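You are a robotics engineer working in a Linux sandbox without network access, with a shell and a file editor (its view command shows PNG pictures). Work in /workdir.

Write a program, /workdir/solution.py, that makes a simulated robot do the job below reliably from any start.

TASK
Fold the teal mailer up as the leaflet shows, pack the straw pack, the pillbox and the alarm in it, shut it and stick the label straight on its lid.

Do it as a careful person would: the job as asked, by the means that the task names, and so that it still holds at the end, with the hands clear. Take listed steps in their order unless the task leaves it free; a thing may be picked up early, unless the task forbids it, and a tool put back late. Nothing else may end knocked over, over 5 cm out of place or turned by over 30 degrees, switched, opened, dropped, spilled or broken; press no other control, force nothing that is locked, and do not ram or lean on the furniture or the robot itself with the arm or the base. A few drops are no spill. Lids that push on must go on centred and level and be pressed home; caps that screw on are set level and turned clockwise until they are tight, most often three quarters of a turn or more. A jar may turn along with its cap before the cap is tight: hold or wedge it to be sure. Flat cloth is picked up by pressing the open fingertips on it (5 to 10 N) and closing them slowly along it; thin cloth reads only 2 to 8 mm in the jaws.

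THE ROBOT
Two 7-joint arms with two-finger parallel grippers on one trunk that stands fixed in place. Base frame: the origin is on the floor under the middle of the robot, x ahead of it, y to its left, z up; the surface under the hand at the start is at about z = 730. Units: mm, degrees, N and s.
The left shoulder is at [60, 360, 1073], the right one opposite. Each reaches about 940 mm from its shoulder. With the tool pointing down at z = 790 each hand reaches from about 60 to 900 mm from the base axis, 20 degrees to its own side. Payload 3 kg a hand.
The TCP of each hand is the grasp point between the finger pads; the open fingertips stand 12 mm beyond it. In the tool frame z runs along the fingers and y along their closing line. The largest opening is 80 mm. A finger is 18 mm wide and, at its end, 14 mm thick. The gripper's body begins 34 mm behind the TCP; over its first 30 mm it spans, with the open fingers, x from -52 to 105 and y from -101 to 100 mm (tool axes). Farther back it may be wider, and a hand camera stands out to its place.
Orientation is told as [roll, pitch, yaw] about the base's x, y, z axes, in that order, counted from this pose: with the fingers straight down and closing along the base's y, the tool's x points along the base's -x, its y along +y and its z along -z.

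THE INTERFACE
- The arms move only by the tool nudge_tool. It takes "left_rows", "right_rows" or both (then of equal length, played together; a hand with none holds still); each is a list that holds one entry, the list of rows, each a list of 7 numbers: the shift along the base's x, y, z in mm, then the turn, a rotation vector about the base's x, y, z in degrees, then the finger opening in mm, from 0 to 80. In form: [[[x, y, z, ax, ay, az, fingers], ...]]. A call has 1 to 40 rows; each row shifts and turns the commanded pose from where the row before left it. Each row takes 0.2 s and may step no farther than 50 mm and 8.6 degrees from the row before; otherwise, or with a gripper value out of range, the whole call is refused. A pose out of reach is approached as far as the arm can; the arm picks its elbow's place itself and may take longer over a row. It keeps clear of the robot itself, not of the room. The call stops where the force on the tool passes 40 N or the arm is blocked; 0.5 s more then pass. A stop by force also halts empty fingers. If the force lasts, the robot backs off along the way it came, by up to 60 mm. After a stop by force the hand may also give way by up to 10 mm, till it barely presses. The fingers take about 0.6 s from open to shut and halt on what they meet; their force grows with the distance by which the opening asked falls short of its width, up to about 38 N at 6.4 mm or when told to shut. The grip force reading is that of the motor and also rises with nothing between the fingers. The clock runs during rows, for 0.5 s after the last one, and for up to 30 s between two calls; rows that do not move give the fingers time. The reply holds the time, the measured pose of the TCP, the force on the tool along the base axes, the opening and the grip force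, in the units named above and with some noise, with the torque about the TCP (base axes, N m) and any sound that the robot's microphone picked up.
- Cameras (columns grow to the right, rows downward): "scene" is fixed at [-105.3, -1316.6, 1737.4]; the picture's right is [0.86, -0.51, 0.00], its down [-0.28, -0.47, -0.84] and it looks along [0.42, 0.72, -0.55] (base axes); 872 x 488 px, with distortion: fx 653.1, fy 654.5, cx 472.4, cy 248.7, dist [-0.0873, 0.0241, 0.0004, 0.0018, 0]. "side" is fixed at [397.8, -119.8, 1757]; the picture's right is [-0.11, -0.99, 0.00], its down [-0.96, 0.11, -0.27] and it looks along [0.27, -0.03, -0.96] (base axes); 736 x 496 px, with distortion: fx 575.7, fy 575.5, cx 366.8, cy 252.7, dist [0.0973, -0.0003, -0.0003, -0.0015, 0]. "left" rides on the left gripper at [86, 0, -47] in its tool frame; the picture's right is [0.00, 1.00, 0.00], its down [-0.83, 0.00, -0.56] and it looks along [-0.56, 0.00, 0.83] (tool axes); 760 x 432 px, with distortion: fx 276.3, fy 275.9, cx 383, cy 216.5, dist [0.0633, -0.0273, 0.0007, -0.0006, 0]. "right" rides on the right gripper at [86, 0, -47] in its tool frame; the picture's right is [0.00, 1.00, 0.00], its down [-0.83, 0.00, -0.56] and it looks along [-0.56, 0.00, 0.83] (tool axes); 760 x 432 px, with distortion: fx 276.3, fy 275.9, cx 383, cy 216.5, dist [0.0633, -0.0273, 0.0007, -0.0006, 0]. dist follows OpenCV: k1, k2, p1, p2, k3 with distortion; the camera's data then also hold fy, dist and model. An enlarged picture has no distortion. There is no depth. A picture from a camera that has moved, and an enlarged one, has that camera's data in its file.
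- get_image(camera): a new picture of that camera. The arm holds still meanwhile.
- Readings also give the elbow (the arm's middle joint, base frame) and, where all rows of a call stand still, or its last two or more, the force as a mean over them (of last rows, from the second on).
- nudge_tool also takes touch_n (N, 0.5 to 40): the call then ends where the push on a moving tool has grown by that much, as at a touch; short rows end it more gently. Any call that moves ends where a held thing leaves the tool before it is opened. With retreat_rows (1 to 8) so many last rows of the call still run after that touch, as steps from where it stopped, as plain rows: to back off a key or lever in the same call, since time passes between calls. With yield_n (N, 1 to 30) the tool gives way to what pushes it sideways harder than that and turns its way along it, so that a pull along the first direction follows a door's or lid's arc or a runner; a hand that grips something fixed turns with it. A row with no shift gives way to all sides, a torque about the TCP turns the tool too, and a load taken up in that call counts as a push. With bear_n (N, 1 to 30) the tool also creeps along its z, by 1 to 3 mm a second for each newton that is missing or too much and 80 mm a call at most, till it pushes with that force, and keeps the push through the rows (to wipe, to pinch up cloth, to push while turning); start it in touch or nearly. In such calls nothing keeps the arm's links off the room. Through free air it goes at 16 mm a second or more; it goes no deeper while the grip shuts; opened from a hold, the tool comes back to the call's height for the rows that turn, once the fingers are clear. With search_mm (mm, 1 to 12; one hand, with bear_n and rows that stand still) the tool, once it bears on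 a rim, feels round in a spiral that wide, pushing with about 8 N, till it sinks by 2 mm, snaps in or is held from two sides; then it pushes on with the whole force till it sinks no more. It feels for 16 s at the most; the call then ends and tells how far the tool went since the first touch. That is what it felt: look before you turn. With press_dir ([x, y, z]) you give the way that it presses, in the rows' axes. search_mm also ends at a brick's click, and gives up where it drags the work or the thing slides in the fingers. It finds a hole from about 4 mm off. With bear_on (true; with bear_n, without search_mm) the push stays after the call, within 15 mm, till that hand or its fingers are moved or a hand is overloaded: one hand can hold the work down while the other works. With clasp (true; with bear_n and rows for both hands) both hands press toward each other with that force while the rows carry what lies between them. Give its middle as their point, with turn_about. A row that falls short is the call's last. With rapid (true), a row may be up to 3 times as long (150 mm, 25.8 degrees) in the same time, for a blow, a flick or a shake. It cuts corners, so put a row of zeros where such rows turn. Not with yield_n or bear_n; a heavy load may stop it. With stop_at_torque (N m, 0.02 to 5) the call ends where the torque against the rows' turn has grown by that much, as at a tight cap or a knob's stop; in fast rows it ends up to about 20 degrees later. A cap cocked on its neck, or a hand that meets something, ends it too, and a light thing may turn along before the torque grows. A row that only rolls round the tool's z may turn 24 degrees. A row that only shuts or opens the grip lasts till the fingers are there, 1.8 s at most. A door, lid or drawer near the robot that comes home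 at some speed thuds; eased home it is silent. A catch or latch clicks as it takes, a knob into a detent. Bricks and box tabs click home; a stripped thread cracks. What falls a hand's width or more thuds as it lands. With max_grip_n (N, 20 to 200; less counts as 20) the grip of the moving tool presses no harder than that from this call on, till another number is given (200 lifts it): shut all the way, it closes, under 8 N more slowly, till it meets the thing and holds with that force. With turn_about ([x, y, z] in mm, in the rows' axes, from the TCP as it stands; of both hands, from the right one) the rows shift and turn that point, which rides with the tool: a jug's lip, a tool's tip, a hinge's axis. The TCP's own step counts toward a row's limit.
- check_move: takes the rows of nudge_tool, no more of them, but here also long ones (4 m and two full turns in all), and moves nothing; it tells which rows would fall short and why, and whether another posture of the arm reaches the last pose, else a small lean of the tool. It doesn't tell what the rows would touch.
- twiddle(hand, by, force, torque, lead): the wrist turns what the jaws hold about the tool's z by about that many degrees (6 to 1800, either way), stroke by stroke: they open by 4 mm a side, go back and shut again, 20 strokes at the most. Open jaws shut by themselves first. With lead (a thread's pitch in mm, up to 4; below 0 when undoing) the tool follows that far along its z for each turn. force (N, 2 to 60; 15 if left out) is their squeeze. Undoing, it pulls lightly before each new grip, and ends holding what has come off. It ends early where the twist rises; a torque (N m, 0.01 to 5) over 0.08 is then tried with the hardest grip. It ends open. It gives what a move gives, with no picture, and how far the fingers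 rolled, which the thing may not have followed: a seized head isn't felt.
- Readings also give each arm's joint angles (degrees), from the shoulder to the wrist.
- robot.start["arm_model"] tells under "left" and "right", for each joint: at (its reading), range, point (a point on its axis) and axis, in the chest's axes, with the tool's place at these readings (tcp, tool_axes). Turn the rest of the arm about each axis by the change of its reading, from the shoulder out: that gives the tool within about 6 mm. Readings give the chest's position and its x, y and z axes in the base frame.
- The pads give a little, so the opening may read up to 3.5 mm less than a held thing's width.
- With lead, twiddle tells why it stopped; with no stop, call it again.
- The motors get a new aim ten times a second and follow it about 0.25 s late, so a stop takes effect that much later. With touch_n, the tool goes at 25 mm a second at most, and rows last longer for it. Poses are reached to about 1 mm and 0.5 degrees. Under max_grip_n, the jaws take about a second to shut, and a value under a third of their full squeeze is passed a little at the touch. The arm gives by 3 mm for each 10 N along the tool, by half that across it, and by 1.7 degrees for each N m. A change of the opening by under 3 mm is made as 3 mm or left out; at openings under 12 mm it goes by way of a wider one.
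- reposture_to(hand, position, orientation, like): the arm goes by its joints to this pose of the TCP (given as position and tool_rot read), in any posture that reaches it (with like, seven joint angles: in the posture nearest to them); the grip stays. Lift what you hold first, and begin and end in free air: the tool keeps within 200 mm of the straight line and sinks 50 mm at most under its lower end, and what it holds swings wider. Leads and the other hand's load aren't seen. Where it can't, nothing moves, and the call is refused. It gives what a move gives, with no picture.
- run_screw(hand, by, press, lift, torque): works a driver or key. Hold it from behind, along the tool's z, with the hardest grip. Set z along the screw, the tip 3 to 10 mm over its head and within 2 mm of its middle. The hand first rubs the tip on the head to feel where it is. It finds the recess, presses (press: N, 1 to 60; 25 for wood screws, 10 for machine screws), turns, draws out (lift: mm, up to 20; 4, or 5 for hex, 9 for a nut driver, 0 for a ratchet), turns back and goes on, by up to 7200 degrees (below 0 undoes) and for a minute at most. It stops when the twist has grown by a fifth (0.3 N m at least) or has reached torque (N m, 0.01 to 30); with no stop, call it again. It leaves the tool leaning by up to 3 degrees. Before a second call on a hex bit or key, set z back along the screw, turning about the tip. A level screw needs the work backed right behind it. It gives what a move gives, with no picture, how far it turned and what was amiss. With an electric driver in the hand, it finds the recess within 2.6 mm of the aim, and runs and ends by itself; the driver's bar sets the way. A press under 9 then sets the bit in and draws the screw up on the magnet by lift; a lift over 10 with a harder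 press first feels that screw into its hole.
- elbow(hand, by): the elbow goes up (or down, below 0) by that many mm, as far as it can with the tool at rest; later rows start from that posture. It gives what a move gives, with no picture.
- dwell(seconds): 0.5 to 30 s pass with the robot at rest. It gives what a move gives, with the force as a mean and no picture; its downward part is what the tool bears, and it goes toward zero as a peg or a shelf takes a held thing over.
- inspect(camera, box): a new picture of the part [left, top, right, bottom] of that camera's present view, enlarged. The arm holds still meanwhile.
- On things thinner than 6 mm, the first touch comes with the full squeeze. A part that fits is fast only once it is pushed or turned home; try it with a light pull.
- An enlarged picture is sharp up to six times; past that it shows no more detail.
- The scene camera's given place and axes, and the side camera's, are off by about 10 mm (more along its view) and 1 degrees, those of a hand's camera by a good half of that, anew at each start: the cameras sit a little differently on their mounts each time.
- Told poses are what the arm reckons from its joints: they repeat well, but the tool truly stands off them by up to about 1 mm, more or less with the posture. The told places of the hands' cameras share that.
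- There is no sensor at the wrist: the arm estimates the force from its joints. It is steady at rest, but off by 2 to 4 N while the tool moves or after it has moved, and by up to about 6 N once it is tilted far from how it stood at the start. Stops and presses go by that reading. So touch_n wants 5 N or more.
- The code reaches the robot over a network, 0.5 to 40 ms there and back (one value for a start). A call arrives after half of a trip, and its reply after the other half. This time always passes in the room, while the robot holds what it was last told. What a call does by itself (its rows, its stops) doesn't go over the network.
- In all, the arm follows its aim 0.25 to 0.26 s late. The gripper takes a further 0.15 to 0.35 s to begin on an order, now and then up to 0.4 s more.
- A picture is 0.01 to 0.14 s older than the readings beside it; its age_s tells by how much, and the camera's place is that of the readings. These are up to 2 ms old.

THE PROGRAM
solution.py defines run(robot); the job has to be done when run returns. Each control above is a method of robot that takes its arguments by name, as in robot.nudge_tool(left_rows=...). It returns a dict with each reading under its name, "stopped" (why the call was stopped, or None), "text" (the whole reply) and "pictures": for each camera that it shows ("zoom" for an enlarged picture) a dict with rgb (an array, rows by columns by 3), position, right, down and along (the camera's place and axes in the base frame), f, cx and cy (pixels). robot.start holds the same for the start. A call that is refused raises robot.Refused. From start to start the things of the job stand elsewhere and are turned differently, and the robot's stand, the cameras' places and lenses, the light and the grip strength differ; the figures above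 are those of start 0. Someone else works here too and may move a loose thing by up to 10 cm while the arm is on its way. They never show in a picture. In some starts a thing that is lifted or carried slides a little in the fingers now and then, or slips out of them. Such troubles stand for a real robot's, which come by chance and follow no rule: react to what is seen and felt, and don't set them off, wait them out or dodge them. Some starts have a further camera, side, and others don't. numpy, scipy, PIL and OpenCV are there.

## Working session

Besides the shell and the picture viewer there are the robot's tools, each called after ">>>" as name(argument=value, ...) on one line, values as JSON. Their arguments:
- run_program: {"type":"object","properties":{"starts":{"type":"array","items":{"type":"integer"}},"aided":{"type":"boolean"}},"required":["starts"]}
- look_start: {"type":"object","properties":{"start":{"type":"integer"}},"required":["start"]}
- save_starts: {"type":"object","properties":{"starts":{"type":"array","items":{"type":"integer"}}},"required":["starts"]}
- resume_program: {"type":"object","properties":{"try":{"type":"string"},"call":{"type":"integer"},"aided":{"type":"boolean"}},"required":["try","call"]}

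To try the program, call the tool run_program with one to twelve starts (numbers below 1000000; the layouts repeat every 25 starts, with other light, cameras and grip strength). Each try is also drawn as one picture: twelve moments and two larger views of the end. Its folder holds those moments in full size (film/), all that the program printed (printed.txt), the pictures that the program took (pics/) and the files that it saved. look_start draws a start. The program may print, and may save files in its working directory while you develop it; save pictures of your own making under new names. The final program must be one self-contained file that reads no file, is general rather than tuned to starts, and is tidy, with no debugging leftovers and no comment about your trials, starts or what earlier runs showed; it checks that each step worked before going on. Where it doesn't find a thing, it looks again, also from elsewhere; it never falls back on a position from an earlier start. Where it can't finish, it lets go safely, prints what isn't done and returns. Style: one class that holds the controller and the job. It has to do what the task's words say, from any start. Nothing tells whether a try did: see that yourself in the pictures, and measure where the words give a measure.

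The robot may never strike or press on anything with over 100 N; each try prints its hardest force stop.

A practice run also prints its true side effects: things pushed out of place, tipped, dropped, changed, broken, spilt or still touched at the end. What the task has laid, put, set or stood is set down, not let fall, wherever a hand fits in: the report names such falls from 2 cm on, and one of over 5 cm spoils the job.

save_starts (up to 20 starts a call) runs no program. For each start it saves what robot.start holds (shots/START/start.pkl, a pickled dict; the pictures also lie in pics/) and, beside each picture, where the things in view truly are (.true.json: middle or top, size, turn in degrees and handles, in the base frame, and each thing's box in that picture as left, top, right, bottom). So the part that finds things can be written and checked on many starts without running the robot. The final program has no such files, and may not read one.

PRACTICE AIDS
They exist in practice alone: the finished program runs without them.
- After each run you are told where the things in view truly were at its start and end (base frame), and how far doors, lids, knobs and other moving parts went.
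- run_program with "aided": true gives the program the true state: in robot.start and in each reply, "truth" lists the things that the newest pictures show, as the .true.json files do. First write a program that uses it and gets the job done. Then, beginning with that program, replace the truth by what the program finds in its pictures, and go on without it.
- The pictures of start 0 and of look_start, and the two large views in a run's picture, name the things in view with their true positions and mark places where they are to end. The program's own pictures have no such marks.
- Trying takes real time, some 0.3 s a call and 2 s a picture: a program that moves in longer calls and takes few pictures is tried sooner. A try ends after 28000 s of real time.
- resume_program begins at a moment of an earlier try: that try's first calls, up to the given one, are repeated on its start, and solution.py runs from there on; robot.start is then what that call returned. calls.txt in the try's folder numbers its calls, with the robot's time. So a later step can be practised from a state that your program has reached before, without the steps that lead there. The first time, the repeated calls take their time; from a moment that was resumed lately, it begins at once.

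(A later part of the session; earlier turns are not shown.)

```bash
cd /workdir; ls dev; ls runs | tail -20
```

```text
L.sh
__pycache__
arm.py
build.py
dry.py
e1.py
e2.py
e_tmp.py
ed.py
fake.py
geo.py
lay.py
lib.py
m.png
m2.png
main_078.py
main_085.py
main_087.py
main_092.py
mc_blank.py
model.py
mont.py
off.py
ortho.png
ortho.py
paths.py
post.py
seq.py
show.py
summ.py
t_arm.py
t_cal.py
t_col.py
t_e2.py
t_e3.py
t_edge.py
t_f.py
t_feas.py
t_find.py
t_g2.py
t_g3.py
t_geo.py
t_h.py
t_ik.py
t_l.py
t_lab.py
t_lab2.py
t_leaf.py
t_p.py
t_post.py
t_roll.py
t_trace.py
t_w.py
t_wall.py
t_wing.py
t_x.py
t_y.py
t_z.py
tally.py
tile.py
tr.py
unused.py
wrap.py
x_label.py
x_peel.py
x_peel2.py
x_stuck.py
x_v.py
x_v2.py
087_start217
087_start223
088_start19
088_start44
088_start69
089_start19
090_start19
091_start19
092_start209
092_start300
092_start301
092_start302
092_start303
092_start304
092_start305
092_start307
092_start312
092_start315
092_start318
092_start319
```

```bash
cd /workdir; cat src/h_job.py
```

```text
    # ------------------------------------------------------------------------ the items

    def holds(self, width):
        return abs(self.reading['left_gripper_width'] + 1.5 - width) < 6

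    def reach_for(self, name):
        """Brings the left hand close over an item, following it if it has been moved; gives the grip."""
        for lowest in (40, 80, 120):            # glare and shade change with the height
            self.prepare('left', posed(self.things[name], self.best_grip(name)[:1])[0])
            for height in [120] + [lowest] * 4:
                grip = self.best_grip(name)
                self.travel('left', lifted(posed(self.things[name], grip[:1])[0], height))
                seen = self.find_thing(name, [self.picture('left')], self.things[name])
                if seen is None or not self.off_mailer(seen):
                    break
                steady = near(self.things[name], seen, 6, 5, 180)
                self.things[name] = self.things[name] + offset_to(self.things[name], seen, 180)
                if steady and height == lowest:
                    return grip
            self.locate(name)
        raise RuntimeError(f'the {name} could not be made out')

    def pick_up(self, name):
        for _ in range(4):
            grip, width, awkward = self.reach_for(name)
            goal = posed(self.things[name], [grip])[0]
            self.move({'left': [lifted(goal, 40), lifted(goal, 22)]}, 15)
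            if not self.feel('left', [goal], touch_n=8):
                self.set_jaws('left', 0)
                self.feel('left', [lifted(self.aim['left'], 12)])
                if self.holds(width):
                    self.carrier, self.load = 'left', (name, grip, width)
                    return grip, width, awkward
                self.feel('left', [gripping(goal, 0)], touch_n=8)
                self.set_jaws('left', 80)
            self.shift('left', 60)
        raise RuntimeError(f'the {name} could not be gripped')

    def check_hold(self, width):
        if not self.holds(width):
            self.carrier = None
            raise RuntimeError('the item slipped out of the fingers')

    def release_at(self, goal, width):
        self.check_hold(width)
        self.feel('left', [gripping(goal, 0)], touch_n=7)
        self.set_jaws('left', min(80, width + 8))
        self.carrier = None

    def set_down(self, name, place, grip, width):
        """Sets an item down at a place, or where it lay before if something is in the way there."""
        for spot in (place, self.things[name]):
            goal = posed(spot, [grip])[0]
            self.prepare('left', goal)
            self.travel('left', lifted(goal, 32, 0), 25)
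            self.check_hold(width)
            if not self.feel('left', [lifted(goal, 7, 0)], touch_n=7):
                break
        self.release_at(goal, width)
        self.things[name] = spot
        self.shift('left', 60, 15)

    def put_back(self):
        """Sets an item that is still in the hand down where it was taken from."""
        if self.carrier == 'left':
            name, grip, width = self.load
            with suppress(RuntimeError):
                self.check_hold(width)
                self.set_down(name, self.things[name], grip, width)
            self.carrier = None

    def park(self, name, sweep):
        grip, width, _ = self.pick_up(name)
        self.set_down(name, self.parking_place(name, grip, sweep), grip, width)

    def clear_way(self, sweep):
        """Moves the items that lie in a sweep out of it."""
        for name in sorted(self.in_way(sweep), key=lambda name: -self.things[name][1]):
            self.attempt(partial(self.park, name, sweep), {}, lambda: not self.interrupted)

    def pack(self, name):
        """Lays an item on what is in the mailer already."""
        grip, width, awkward = self.pick_up(name)
        if awkward > 10:
            self.set_down(name, self.parking_place(name, grip, self.lid_sweep(self.place)), grip, width)
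            grip, width, _ = self.pick_up(name)
        corners = (block_corners(THINGS[name][0]) - grip[0]) @ grip[1]
        shift = -corners[:, 0].mean()
        goal = posed(self.place, packing_path(shift, width, self.stack)['bring'][0], -1)[0]
        self.prepare('left', goal)
        self.travel('left', goal, 25)
        self.check_hold(width)
        slide = self.find_held(THINGS[name][1], [self.picture(hand) for hand in HANDS], 'left', corners)
        slid = slide[0] if slide is not None and abs(slide[0]) > 7 else 0
        path = packing_path(shift - slid, width, self.stack)
        self.strokes(-1, path, 'approach')
        self.release_at(posed(self.place, path['lower'][0], -1)[0], width)
        self.strokes(-1, path, 'leave')

    def packed(self, name):
        """Whether an item shows on top of what was in the mailer; if so, it counts as packed."""
        (length, breadth, _, height), colours = THINGS[name][:2]
        if self.interrupted and self.search(name):
            return False
        corners = block_corners((min(length, 70), breadth - 8, self.stack + height))
        place, share = fit_solid(self.views, colours.replace(' black', ''),
                                 lambda place: placed(place, corners), self.place, (12, 12, 8))
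        if share < 0.3 or self.off_mailer(place):
            return False
        self.stack += height
        del self.things[name]
        return True

    # ------------------------------------------------------------------------ moving the mailer

    def push_blank(self, goal):
        """Moves the flat blank toward a place between shut fingertips in two opposite corners."""
        way = between(self.place, goal)
        count, cage = self.cage_plan(way)
        if count < 2:
            raise RuntimeError('the hands cannot get at the blank')

        def tips(places, z, out=0):
            return {hand: [posed(place, [caging(*cage[hand], z, out)])[0] for place in places] for hand in HANDS}

        way = way[:count]
        self.arrange(tips(way, 0))
        self.move(tips(way[:1], 80, 10))
        self.move(tips(way[:1], 16, 10), 25)
        self.move(tips(way[:1], 3, 10), 3)
        self.touch_table(*HANDS)
        self.move(tips(way[:1], 1.7, 10), 2)
        self.trim_heights()
        self.move(tips(way[:1], 1.3), 2, touch_n=15)
        for first in range(1, count, 5):
            self.trim_heights()
            self.move(tips(way[first:first + 5], 1.3), 5, 1.5, touch_n=15)
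            self.place = way[first:first + 5][-1]
        self.move(tips(way[-1:], 2.5, 5), 3)

    def bring_blank(self):
        """Gets the flat blank to where its front wall overhangs the table."""
        for _ in range(8):
            route = self.blank_route()
            self.clear_way(self.whole_sweep(route))
            if near(self.place, self.wall_place, 12, 4) and self.overhang(self.place) > 22:
                return
            goal = route[-1] if near(self.place, route[1], 12, 4) else route[1]
            self.attempt(partial(self.push_blank, goal), {}, lambda: True)
        raise RuntimeError('the blank does not get to the edge of the table')

    def slide(self, goal):
        """Takes the mailer to a place by its front wall."""
        way = between(self.place, goal)
        grip = clamp(0, 40, 0, 3)
        grips = {side: [posed(place, [grip], side)[0] for place in way] for side in SIDES}
        side = min(SIDES, key=lambda side: overreach(self.arms[SIDES[side]],
                                                     grips[side] + [lifted(grips[side][0], 80)]))
        hand, other, start = SIDES[side], SIDES[-side], gripping(grips[side][0], 44)
        aside = self.rests(place=(goal[0], side * max(side * place[1] + 40 for place in way), -90))[other]
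        self.arrange({hand: [self.over(start)] + grips[side], other: [aside] * (len(way) + 1)})
        self.move({hand: [self.over(start), lifted(start, 50)], other: [aside] * 2}, 30)
        self.move({hand: [start]}, 15)
        self.pinch(hand)
        self.move({hand: grips[side]}, 13, 3.1)
        self.place = way[-1]

    def keep_in_place(self):
        """Gets the mailer to where the present stage is done, and the items out of the way."""
        goal, sweep = self.lid_place, self.lid_sweep(self.lid_place)
        if min(self.fold[f'{side} outer wall'] for side in HANDS) < 90:
            goal = self.tray_place
            sweep += self.tray_sweep(goal) + sliding(TRAY_BOXES, self.place, goal)
        self.clear_way(sweep + sliding(TRAY_BOXES[1:], self.place, goal))
        if not near(self.place, goal, 22, 7):
            self.attempt(partial(self.slide, goal), {}, lambda: near(self.place, goal, 15, 5))
        if self.fold['back wall'] < 76:
            self.attempt(self.right_back_wall, {'back wall': 84, 'lid': -5}, lambda: self.fold['back wall'] > 76)

    # ------------------------------------------------------------------------ folding

    def attempt(self, action, expected, done, tries=4):
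        """Repeats an action till a look, in which some creases may have changed, shows it done."""
        for _ in range(tries):
            try:
                action()
                self.interrupted = False
            except RuntimeError as trouble:
                print(f'Interrupted: {trouble}')
                self.put_back()
                self.interrupted = True
            self.look(expected)
            if done():
                return
        raise RuntimeError(f'no success in {tries} tries')

    def box_attempt(self, action, expected, done):
        def in_place():
            self.keep_in_place()
            action()

        self.attempt(in_place, expected, done)

    def follow_path(self, side, path, hold_bend=SET_TIME):
        """The strokes of a path that come after its approach."""
        for name in list(path)[1:]:
            self.strokes(side, path, name)
            if name == 'bend':
                self.wait(hold_bend)

    def crease(self, side, path, hold, hold_bend=SET_TIME):
        self.begin_holding(side, path, hold)
        self.follow_path(side, path, hold_bend)

    def make_room(self):
        self.choose_places()
        self.look()
        sweep = self.whole_sweep(self.blank_route())
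        self.clear_way(sweep)
        for name in ITEMS:
            if self.best_grip(name)[2] > 10:
                self.attempt(partial(self.park, name, sweep), {}, lambda: not self.interrupted)

    def raise_front_wall(self):
        def action():
            if self.fold['front wall'] < 10:
                self.bring_blank()
            self.crease(-1, front_wall_path(), 'beside the floor')

        self.attempt(action, {'front wall': 85}, lambda: self.fold['front wall'] > 72)

    def raise_back_wall(self):
        def action():
            raising = back_raising(self.fold['back wall'], self.fold['back wall'] + self.fold['lid'])
            path, lowering = back_wall_path(raising), tilting(BACK_CLAMP, raising[:, 0], BACK_PIVOT)
            self.begin_clamping(-1, path, BACK_CLAMP, lowering[0], BACK_CLAMP)
            self.work(1, lowering[::-1], 10)
            self.strokes(-1, path, 'enter')
            self.pinch('left')
            poses, speed, spin = path['rise']
            self.move({'left': posed(self.place, poses, -1), 'right': posed(self.place, lowering)}, speed, spin)
            for stroke in ('bend', 'right'):
                self.strokes(-1, path, stroke)
                self.wait(SET_TIME)
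            self.strokes(-1, path, 'ease')
            self.unpinch('left')
            self.strokes(-1, path, 'leave')

        self.attempt(action, {'back wall': 84, 'lid': -12},
                     lambda: self.fold['back wall'] > 72 and self.fold['lid'] > -35)

    def bend_pinched(self, side, path, hold, seconds):
        self.begin_holding(side, path, hold)
        self.pinch(SIDES[side])
        self.strokes(side, path, 'bend')
        self.wait(seconds)
        self.strokes(side, path, 'ease')
        self.unpinch(SIDES[side])
        self.strokes(side, path, 'leave')

    def right_back_wall(self):
        side = 1 if self.fold['right outer wall'] > 10 else -1
        wall = self.fold['back wall']
        self.bend_pinched(side, righting_path(wall, wall + self.fold['lid']), 'outer wall', 2)

    def fold_ear(self, side, end):
        def action():
            if end == 'back':
                path = back_ear_path(self.fold['back wall'], self.fold[ear])
                self.begin_holding(side, path, 'outer wall')
            else:
                path = front_ear_path()
                self.begin_clamping(side, path, EAR_CLAMP)
            self.follow_path(side, path)

        ear = f'{SIDES[side]} {end} ear'
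        self.box_attempt(action, {ear: 90}, lambda: self.find_ear(ear) > 68)

    def roll(self, side):
        """Rolls a side over the ears, and pushes it down till its tab clicks into the floor."""
        hand, raised = SIDES[side], self.fold[f'{SIDES[side]} outer wall']
        path = roll_path(raised if raised > 25 else 0)
        if 'wedge' in path:
            grasp, second = clamp(forward=-1), self.fold[f'{SIDES[-side]} outer wall'] > 45
            raising = tilting(grasp, np.linspace(0, 8.5 if second else 6, 4), -94 if second else -215)
            self.begin_clamping(side, path, clamp(forward=6), raising[-1], grasp)
            self.work(-side, raising, 6, 3)
            self.strokes(side, path, 'wedge')
            self.work(-side, raising[::-1] + [lifted(grasp, -2.5)], 4, 3)
            self.pinching[self.holder] = self.aim[self.holder]
            self.strokes(side, path, 'lift')
        else:
            self.begin_clamping(side, path, clamp(0, 68, 16))
        self.strokes(side, path, 'over')
        self.unpinch(self.holder)
        self.work(-side, [REST], 25)
        self.holder, self.clicked = None, False
        self.pinching[hand] = self.aim[hand]
        if 'down' in path:
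            self.strokes(side, path, 'down')
        for _ in range(6):
            self.feel(hand, posed(self.place, path['pinch'][0], side), *path['pinch'][1:])
            if self.measured(hand)[2] > 27:
                raise RuntimeError('the inner wall does not come down')
            if self.measured(hand)[2] < 13:
                self.bear(hand, 29, 14)
                if not self.clicked:
                    self.feel(hand, [lifted(self.aim[hand], -2.4)], 0.4)
            if self.clicked:
                self.set_jaws(hand, 20)
                self.bear(hand, 30, 12)
                break
        self.set_jaws(hand, 30)
        del self.pinching[hand]
        self.strokes(side, path, 'leave')

    def roll_side(self, side):
        name = SIDES[side]
        done = {f'{name} {part}': 90.0 for part in ('outer wall', 'wall top', 'inner wall')}
        self.clicked = False
        self.box_attempt(partial(self.roll, side), done,
                         lambda: self.clicked and self.fold[f'{name} outer wall'] > 78)
        done.update({f'{name} front ear': 90.0, f'{name} back ear': 90.0})
        self.fold.update(done)
        self.bent -= set(done)

    def fold_flap(self):
        def action():
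            path = flap_path(self.fold['lid'], self.fold['tuck flap'])
            self.bend_pinched(-1, path, 'top of the front wall', SET_TIME)

        self.box_attempt(action, {'lid': -58, 'tuck flap': FLAP_REST},
                         lambda: self.fold['lid'] < -40 and self.fold['tuck flap'] > 50)

    def fold_wing(self, side):
        def action():
            self.begin_clamping(side, path, clamp(right=0))
            self.follow_path(side, path)

        path, wing = wing_path(), f'{SIDES[side]} lid wing'
        self.box_attempt(action, {wing: 92, 'lid': self.fold['lid']}, lambda: self.fold[wing] > 75)

    def pack_item(self, name):
        self.box_attempt(partial(self.pack, name), {}, partial(self.packed, name))

    def raise_lid(self):
        self.box_attempt(partial(self.crease, -1, lid_raising_path(), 'top of the side wall', 3),
                         {'lid': 0}, lambda: self.fold['lid'] > -25)

    def press_lid(self, x, y, force, seconds=0):
        """Presses on the shut lid with the left fingertips."""
        touch = pose((-x, y, LID_TOP), tool(0), 0)
        self.travel('left', posed(self.place, [lifted(touch, 25)], -1)[0])
        self.press(-1, touch, force)
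        if seconds:
            self.wait(seconds)
        self.work(-1, [lifted(touch, 10)], 3)

    def shut(self):
        if self.fold['lid'] < 70:
            path = closing_path()
            self.begin_holding(-1, path, 'top of the side wall')
            self.work(-1, *path['curl'], touch_n=15)
            with suppress(RuntimeError):
                self.work(-1, *path['home'], touch_n=15)
            self.bear('left', 12, 10)
            self.wait(3)
            self.shift('left', 10, 3)
            self.rest()
        self.press_lid(-30, -40, 14, SET_TIME)

    def is_shut(self):
        return self.fold['lid'] > 85 and self.fold['tuck flap'] > 80

    def shut_lid(self):
        self.attempt(self.shut, SHUT, self.is_shut)

    # ------------------------------------------------------------------------ the label

    def peel_label(self):
        """Takes the label off the feeder by its tab."""
        path, laying = peeling_path(), posed(self.place, poses_of(laying_path()))
        for _ in range(4):
            self.travel('right', posed(self.things['label'], [pose((0, -40, 190), tool(0), 0)])[0])
            seen = self.find_thing('label', [self.picture('right')])
            if seen is None:
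                self.locate('label')
                continue
            steady = near(self.things['label'], seen, 10, 6)
            self.things['label'] = seen
            if steady:
                self.jump('right', posed(seen, poses_of(path)) + laying)
                for name, (poses, speed, spin) in path.items():
                    if name == 'pinch':
                        self.carrier = 'right'
                        self.feel('right', posed(seen, poses), speed, spin)
                        self.set_jaws('right', 0)
                    else:
                        self.move({'right': posed(seen, poses)}, speed, spin)
                return
        raise RuntimeError('the label could not be made out')

    def show_label(self):
        """Carries the label over the lid, before the other hand's camera; gives how it lies in the jaws."""
        laying, watch = posed(self.place, poses_of(laying_path())), posed(self.place, [LABEL_WATCH, LABEL_PIN])
        watch.insert(0, lifted(watch[0], 80))
        self.arrange({'right': laying, 'left': watch + watch[-1:] * (len(laying) - 3)})
        self.move({'right': laying[:2], 'left': watch[:2]}, 20)
        slide = self.find_held(PAPER, [self.picture('left')], 'right', LABEL_HELD)
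        if slide is None and self.measured('right')[2] < 0.15:
            self.carrier = None
            raise RuntimeError('the label is not in the fingers')
        return (0, 0, 0) if slide is None else slide

    def lay_label(self):
        if self.carrier != 'right':
            self.peel_label()
        x, z, skew = self.show_label()
        path = {name: ([(tcp - axes @ turn([0, -skew, 0]) @ [x, 0, z], axes @ turn([0, -skew, 0]), jaws)
                        for tcp, axes, jaws in poses], speed, spin)
                for name, (poses, speed, spin) in laying_path().items()}
        self.work(1, path['approach'][0][-1:], 10)
        self.strokes(1, path, 'lay')
        pin, watch = posed(self.place, [LABEL_PIN, LABEL_WATCH])
        self.move({'left': [lifted(pin, 14)]}, 25)
        self.move({'left': [lifted(pin, -1)]}, 2)
        self.bear('left', 10, keep=True)
        self.carrier = None
        self.strokes(1, path, 'release', 'leave', 'away')
        self.shift('left', 10, 3)
        self.move({'left': [watch]}, 25)

    def label_place(self):
        """The label's offset from where it belongs on the lid, or None if it does not show there."""
        goal = np.r_[placed(self.place, (LABEL_X, 0)), self.place[2]]
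        corners = block_corners((*THINGS['label'][0][:2], LID_TOP + 1))
        place, share = fit_solid(self.views, PAPER, lambda place: placed(place, corners), goal, (8, 8, 6))
        return offset_to(goal, place) if share > 0.5 and near(goal, place, 25, 30) else None

    def stick_label(self):
        self.attempt(self.lay_label, SHUT, lambda: self.label_place() is not None)

    def smooth_label(self):
        def action():
            for y in (28, 8, -12, -30):
                self.press_lid(LABEL_X, y, 9)
            self.press_lid(-30, -40, 14, 3)

        self.attempt(action, SHUT, lambda: not self.interrupted and self.is_shut())
        offset = self.label_place()
        if offset is None or not near((0, 0, 0), offset, 15, 6):
            raise RuntimeError('the label does not lie straight on the lid')

    # ------------------------------------------------------------------------ the job

    def steps(self):
        return [('find the things', self.survey),
                ('make room', self.make_room),
                ('raise the front wall', self.raise_front_wall),
                ('raise the back wall', self.raise_back_wall),
                *[(f'fold in the {name} {end} ear', partial(self.fold_ear, side, end))
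                  for side, name in SIDES.items() for end in ('back', 'front')],
                *[(f'roll the {name} side over', partial(self.roll_side, side)) for side, name in SIDES.items()],
                ('fold the tuck flap', self.fold_flap),
                *[(f'fold the {name} wing', partial(self.fold_wing, side)) for side, name in SIDES.items()],
                *[(f'pack the {name}', partial(self.pack_item, name)) for name in ITEMS],
                ('raise the lid', self.raise_lid),
                ('shut the lid', self.shut_lid),
                ('stick the label on', self.stick_label),
                ('smooth the label down', self.smooth_label)]

    def run(self):
        steps = self.steps()
        for number, (_, step) in enumerate(steps):
            try:
                step()
            except (RuntimeError, ValueError, self.robot.Refused) as trouble:
                print(f'Gave up ({trouble}). Not done: {"; ".join(what for what, _ in steps[number:])}.')
                self.let_go()
                return
        print('The mailer is folded, packed, shut and labelled.')

    def let_go(self):
        """Leaves the hands open, empty and clear of everything, as far as they can still move."""
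        self.settle(*HANDS)
        try:
            self.put_back()
            self.carrier = None
            if self.place is not None:
                self.rest()
        except (RuntimeError, self.robot.Refused) as trouble:
            print(f'The hands could not be taken clear: {trouble}')


def run(robot):
    MailerJob(robot).run()
```

```bash
cd /workdir; cat src/e_move.py
```

```text
class MailerJob:
    """The controller of both arms, and the job that it does."""

    def __init__(self, robot):
        self.robot = robot
        self.reading = robot.start
        self.arms = {hand: arm_model(robot.start, hand) for hand in HANDS}
        self.aim = {hand: self.measured(hand) for hand in HANDS}
        self.holder = None              # the hand that holds the mailer in place
        self.carrier = None             # the hand that carries an item or the label
        self.load = None                # the item that was picked up last: name, grip and width
        self.pinching = {}              # the hands that have card in their fingers, and where they took it
        self.clicked = self.interrupted = False
        self.felt = {}                  # the height that each hand reads when it touches the table
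        self.mounts = {hand: np.zeros(6) for hand in HANDS}
        self.gains = {}
        self.views = []                 # the newest views of the mailer
        self.place = None               # the mailer's x, y and yaw
        self.fold = {name: 0.0 for name in PANELS if name != 'floor'}
        self.bent = set()               # the creases that are no longer known to be flat
        self.edge = self.left_edge = self.leaflet = None
        self.things = {}                # the places of the label and of the items still to be packed
        self.fixtures = None            # points on the leaflet and the feeder
        self.wall_place = self.tray_place = self.lid_place = None
        self.stack = CARD               # the height of what is packed

    # ------------------------------------------------------------------------ moving

    def measured(self, hand):
        axes = Rotation.from_euler('xyz', self.reading[f'{hand}_tool_rot'], degrees=True).as_matrix()
        jaws = float(np.clip(self.reading[f'{hand}_gripper_width'], 0, 80))
        return np.array(self.reading[f'{hand}_position'], float), axes @ TOOL_DOWN, jaws

    def joints(self, hand):
        return np.array(self.reading[f'{hand}_joint angles'], float)

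    def settle(self, *hands):
        """Counts the next moves from where the hands are measured to be."""
        for hand in hands:
            self.aim[hand] = gripping(self.measured(hand), self.aim[hand][2])

    def play(self, steps, **options):
        """Sends one call; gives the reason if it was stopped or fell short."""
        rows = {hand: [] for hand in steps[0]}
        for step in steps:
            for hand, (tcp, axes, jaws) in step.items():
                start, start_axes, _ = self.aim[hand]
                rows[hand].append([float(value) for value in (*tcp - start, *turn_between(start_axes, axes), jaws)])
            self.aim.update(step)
        self.reading = self.robot.nudge_tool(**{f'{hand}_rows': [rows[hand]] for hand in rows}, **options)
        self.clicked |= 'click' in self.reading['text']
        reason = self.reading['stopped'] or next((key for key in self.reading if 'out of reach' in key), None)
        if reason:
            self.settle(*rows)
        return reason

    def move(self, paths, speed=40, spin=8, **options):
        """Takes one or both hands along their paths; raises if something is in the way."""
        steps, resumed = divided(self.aim, paths, speed, spin), 0
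        while steps:
            sent, steps = steps[:40], steps[40:]
            reason = self.play(sent, **options)
            if not reason:
                continue
            offsets = [max(np.linalg.norm(tcp - self.aim[hand][0])
                           + 2 * np.linalg.norm(turn_between(axes, self.aim[hand][1]))
                           for hand, (tcp, axes, _) in step.items()) for step in sent]
            reached = int(np.argmin(offsets))
            if 'out of reach' in reason and offsets[-1] < 12:
                continue
            harmless = any(words in reason for words in ('near the other arm', 'left the tool'))
            if resumed == 3 or not harmless or any(map(self.lost_card, self.pinching)):
                raise RuntimeError(reason)
            resumed += 1
            steps = sent[min(reached + 1, len(sent) - 1):] + steps
            steps = divided(self.aim, {hand: [step[hand] for step in steps] for hand in paths}, speed + 1, 8.5)

    def feel(self, hand, poses, speed=4, spin=8, **options):
        """A short move that may well end early, at a touch; tells whether it did."""
        return bool(self.play(divided(self.aim, {hand: poses}, speed, spin), **options))

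    def work(self, side, poses, speed=30, spin=8, **options):
        """Takes the hand of one side through poses in the mailer's frame."""
        self.move({SIDES[side]: posed(self.place, poses, side)}, speed, spin, **options)

    def strokes(self, side, path, *names):
        for name in names:
            self.work(side, *path[name])

    def shift(self, hand, height, speed=25):
        self.move({hand: [lifted(self.aim[hand], height)]}, speed)

    def set_jaws(self, hand, jaws):
        self.move({hand: [gripping(self.aim[hand], jaws)] * 4})

    def wait(self, seconds):
        self.reading = self.robot.dwell(seconds=seconds)

    def bear(self, hand, force, rows=6, keep=False):
        """Presses straight down with a force, and keeps that up afterward if asked to."""
        for _ in range(3):
            stopped = self.play([{hand: self.aim[hand]}] * rows, bear_n=force, bear_on=keep,
                                press_dir=[0.0, 0.0, -1.0])
            self.settle(hand)
            if not stopped:
                self.aim[hand] = lifted(self.aim[hand], -GIVE * force)
                return

    def press(self, side, touch, force, keep=False):
        """Comes down to the pose in which the hand touches something, and presses on that."""
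        self.work(side, [lifted(touch, 14)], 25)
        self.settle(SIDES[side])
        self.work(side, [lifted(touch, 4)], 4)
        self.feel(SIDES[side], posed(self.place, [lifted(touch, -2.2)], side), 1.3)
        self.bear(SIDES[side], force, keep=keep)

    def touch_table(self, *hands):
        """Sets fingertips lightly on the table, and counts their heights from it as it is felt."""
        for _ in range(2):
            if not self.play(divided(self.aim, {hand: [tip_at(self.aim[hand], -2.6)] for hand in hands}, 0.7, 8)):
                break
        for hand in hands:
            felt = self.measured(hand)[0][2] - TABLE - TIP
            if felt > 1.7:
                raise RuntimeError('the fingertips came down on something')
            self.felt[hand] = felt if felt > -1.3 else 0.3          # nothing is felt beyond the table's edge
            self.aim[hand] = lifted(self.aim[hand], -self.felt[hand])

    def trim_heights(self):
        """Makes up for most of what the hands are measured to stand over or under their aims."""
        for hand in HANDS:
            error = self.measured(hand)[0][2] - self.felt[hand] - self.aim[hand][0][2]
            self.aim[hand] = lifted(self.aim[hand], 0.6 * error)

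    def posture_costs(self, hand, postures, path):
        """Follows a path from each of some postures: what that costs, and the arm's balls on the way."""
        arm = self.arms[hand]
        passed = follow(arm, postures, path)
        balls = arm_balls(arm, passed)
        points = np.vstack([self.fixtures[::3], mailer_points(self.place, self.fold, ('lid', 'tuck flap'))])
        forearm = balls[:, :, FOREARM]
        apart = cdist(forearm.reshape(-1, 3), points).min(1).reshape(forearm.shape[:3])
        clear = (np.minimum(apart, forearm[..., 2] - TABLE) - BALL_RADII[FOREARM]).min((0, 2))
        elbows = (balls[:, :, 0] - arm['points'][0]) * [1, -arm['sign'], 1]
        costs = (8 * shortfall(joint_room(arm, passed).min(0), 12) + 4 * shortfall(clear, 30)
                 + 3 * shortfall(passed[..., 5].min(0), 8) + 0.1 * np.abs(passed[..., 4]).max(0)
                 + 0.5 * shortfall(elbows[..., 1].min(0), -130) + 0.1 * shortfall(elbows[..., 2].min(0), 150)
                 + 0.05 * np.abs(passed[-1, :, 2]))
        return costs, balls

    def reposture(self, hand, goal, posture):
        """Goes to a pose by the joints; tells whether the arm found a way."""
        turned = Rotation.from_matrix(goal[1] @ TOOL_DOWN).as_euler('xyz', degrees=True)
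        try:
            self.reading = self.robot.reposture_to(hand=hand, position=goal[0].tolist(),
                                                   orientation=turned.tolist(), like=posture.tolist())
        except self.robot.Refused:
            return False
        self.settle(hand)
        return True

    def swing_elbow(self, hand, chain, now, best):
        goal, numbers = self.aim[hand], np.linspace(now, best, (abs(best - now) + 5) // 6 + 1)[1:]
        return all(self.reposture(hand, goal, chain[round(number)]) for number in numbers)

    def unwind(self, hand):
        """Stands the upper arm upright and turns it half round if the shoulder has wound itself up."""
        chain, now = elbow_swings(self.arms[hand], self.joints(hand))
        upright = np.abs(chain[:, 1]).argmin()
        swivel, tilt, twist, *rest = chain[upright]
        if abs(twist) > 100 and self.swing_elbow(hand, chain, now, upright):
            half = 180 * np.sign(twist)
            self.reposture(hand, self.aim[hand], np.r_[swivel + half, -tilt, twist - half, rest])

    def arrange(self, paths):
        """Swings the elbows to where both arms can follow their paths, clear of each other."""
        if not self.carrier:
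            self.move({hand: [(np.maximum(tcp, [ELBOW_ROOM, -np.inf, 0]), axes, jaws)]
                       for hand, (tcp, axes, jaws) in self.aim.items()})
            for hand in HANDS:
                self.unwind(hand)
        steps = divided(self.aim, paths, 60, 20)
        swings = [elbow_swings(self.arms[hand], self.joints(hand)) for hand in HANDS]
        costs, balls = [], []
        for hand, (chain, now) in zip(HANDS, swings):
            cost, passed = self.posture_costs(hand, chain, [step[hand] for step in steps])
            costs.append(cost + 4 * (np.arange(len(chain)) != now))
            balls.append(passed)
        gaps = np.min([arm_gap(left[:, None], right) for left, right in zip(*balls)], 0)
        total = crowding(gaps) + costs[0][:, None] + costs[1]
        for hand, (chain, now), best in zip(HANDS, swings, np.unravel_index(total.argmin(), total.shape)):
            self.swing_elbow(hand, chain, now, best)

    def jump(self, hand, path):
        """Goes by the joints to a path's first pose, in the posture that suits the path best."""
        arm, other = self.arms[hand], HANDS[hand == 'left']
        postures = postures_for(arm, *path[0][:2], self.joints(hand), 200)
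        if len(postures):
            costs, balls = self.posture_costs(hand, postures, path)
            costs += crowding(arm_gap(balls, arm_balls(self.arms[other], self.joints(other))).min(0))
            costs += 0.1 * np.abs(postures - self.joints(hand))[:, :5].sum(1)
            if any(self.reposture(hand, path[0], posture) for posture in postures[costs.argsort()[:24:4]]):
                return
        raise RuntimeError(f'the {hand} arm finds no way there')

    def over(self, start):
        """The pose straight above one, in which the hand is clear of all of the mailer."""
        return overhead(start, max(60, mailer_points(self.place, self.fold)[:, 2].max() - TABLE + 32))

    def way_out(self, hand, start):
        """The poses by which a hand rises clear of the mailer, drawing off toward its own side."""
        return [lifted(start, 45), moved(self.over(lifted(start, 45)), (0, -50 * self.arms[hand]['sign'], 0))]

    def begin(self, side, path, grasps):
        """From rest: brings the other hand over its grasp on the mailer, both arms well arranged."""
        worker, self.holder = SIDES[side], SIDES[-side]
        rest, poses = self.rests(rest=ASIDE)[worker], posed(self.place, poses_of(path), side)
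        poses = [self.over(poses[0]), *poses, self.over(poses[-1]), rest]
        grasps = posed(self.place, grasps, -side)
        way_in = self.way_out(self.holder, lifted(grasps[0], 15))[::-1]
        self.arrange({worker: [rest] * (len(grasps) + 2) + poses + [rest] * 2,
                      self.holder: way_in + grasps + grasps[-1:] * len(poses) + way_in[::-1]})
        self.move({worker: [rest] * 2, self.holder: way_in}, 35)

    def begin_holding(self, side, path, hold):
        """Holds the mailer down with the other hand, and brings this one to the start of its path."""
        touch, force = HOLDS[hold]
        self.begin(side, path, [touch])
        self.press(-side, touch, force, keep=True)
        self.approach(side, path)

    def begin_clamping(self, side, path, *grasps):
        """The same with the front wall in the other hand, which may go on to further poses later."""
        self.begin(side, path, [gripping(grasps[0], 44), *grasps])
        self.work(-side, [gripping(grasps[0], 44)], 15)
        self.pinch(self.holder)
        self.approach(side, path)

    def approach(self, side, path):
        poses, speed, spin = path['approach']
        self.move({SIDES[side]: [self.over(*posed(self.place, poses[:1], side))]}, 35)
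        self.work(side, poses, speed, spin)

    def travel(self, hand, goal, speed=30):
        """Goes to a pose, no higher over the table than the mailer and the fixtures require."""
        around = np.vstack([self.fixtures, mailer_points(self.place, self.fold)])
        for height in (45, 90, 135, 190, TRAVEL + 20):
            path = [overhead(self.aim[hand], height), overhead(goal, height)]
            passed = [step[hand] for step in divided({hand: path[0]}, {hand: path}, 20, 8)]
            ends = box_gap(LOADED_BOXES, [self.aim[hand], goal], around)
            if box_gap(LOADED_BOXES, passed, around) > min(18, ends - 2):
                break
        self.move({hand: path + [goal]}, speed)

    def way_round(self, hand, goal):
        """If a hand is or will be turned far: poses high up that turn it the way its wrist has room for."""
        ends = overhead(self.aim[hand]), overhead(goal)
        first, last = (heading(hand, axes) for _, axes, _ in ends)
        if max(abs(first), abs(last)) < 110:
            return []
        spot = np.r_[560, self.rests(rest=ASIDE)[hand][0][1:]]
        return min((winding(*ends, spot, last - first - full) for full in (0, 360 * np.sign(last - first))),
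                   key=lambda way: self.posture_costs(hand, self.joints(hand)[None], way + [goal])[0][0])

    def prepare(self, hand, goal):
        """Gets an arm ready to travel to a pose: places its elbow, and turns its wrist if that goes far."""
        way = self.way_round(hand, goal)
        if not self.carrier:
            path = way + [overhead(goal), goal]
            self.arrange({other: path if other == hand else [self.aim[other]] * len(path) for other in HANDS})
        self.move({hand: way}, 25)

    def rests(self, aside=0, place=None, rest=REST):
        """Where the hands wait and look from: either side of the mailer, or moved aside from there."""
        x, y, _ = self.place if place is None else place
        station = (np.clip(x, 440, 650) + aside, y, -90)
        return {hand: posed(station, [lifted(rest, abs(aside))], side)[0] for side, hand in SIDES.items()}

    def pinch(self, hand):
        self.set_jaws(hand, 0)
        self.pinching[hand] = self.aim[hand]
        if self.lost_card(hand):
            raise RuntimeError('the card is not in the fingers')

    def lost_card(self, hand):
        return self.aim[hand][2] == 0 and self.measured(hand)[2] < CARD / 2

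    def unpinch(self, hand):
        """Lets go of the card; the hand that holds the mailer sets that down first."""
        if hand in self.pinching:
            taken = self.pinching.pop(hand)
            if hand == self.holder and not self.lost_card(hand):
                self.feel(hand, [taken], 6, 3)
            self.set_jaws(hand, min(80, self.measured(hand)[2] + 33))
            self.move({hand: [withdrawn(self.aim[hand], 45)]}, 15)

    def rise(self):
        """Takes both hands up clear of the mailer, the one that holds that last."""
        for hand in sorted(HANDS, key=lambda hand: hand == self.holder):
            self.unpinch(hand)
            if hand == self.holder:
                self.move({hand: self.way_out(hand, self.aim[hand])}, 30)
            elif self.over(self.aim[hand])[0][2] > self.aim[hand][0][2] + 20:
                self.move({hand: [self.over(self.aim[hand])]}, 30)
            if self.holder not in (None, hand):
                self.move({hand: [self.rests(rest=ASIDE)[hand]]})
        self.holder = None

    def rest(self, aside=0):
        """Brings the hands to where they wait; draws them apart if they are in each other's way."""
        for _ in range(4):
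            with suppress(RuntimeError):
                self.rise()
                for hand, rest in self.rests(aside).items():
                    self.move({hand: self.way_round(hand, rest)}, 25)
                self.move({hand: [gripping(rest, 0 if hand == self.carrier else 80)]
                           for hand, rest in self.rests(aside).items()})
                self.settle(*HANDS)
                return
            for hand in sorted(HANDS, key=lambda hand: hand == self.holder):
                self.feel(hand, [moved(self.aim[hand], (0, -45 * self.arms[hand]['sign'], 40))], 12)
        raise RuntimeError('the hands cannot be drawn back')
```

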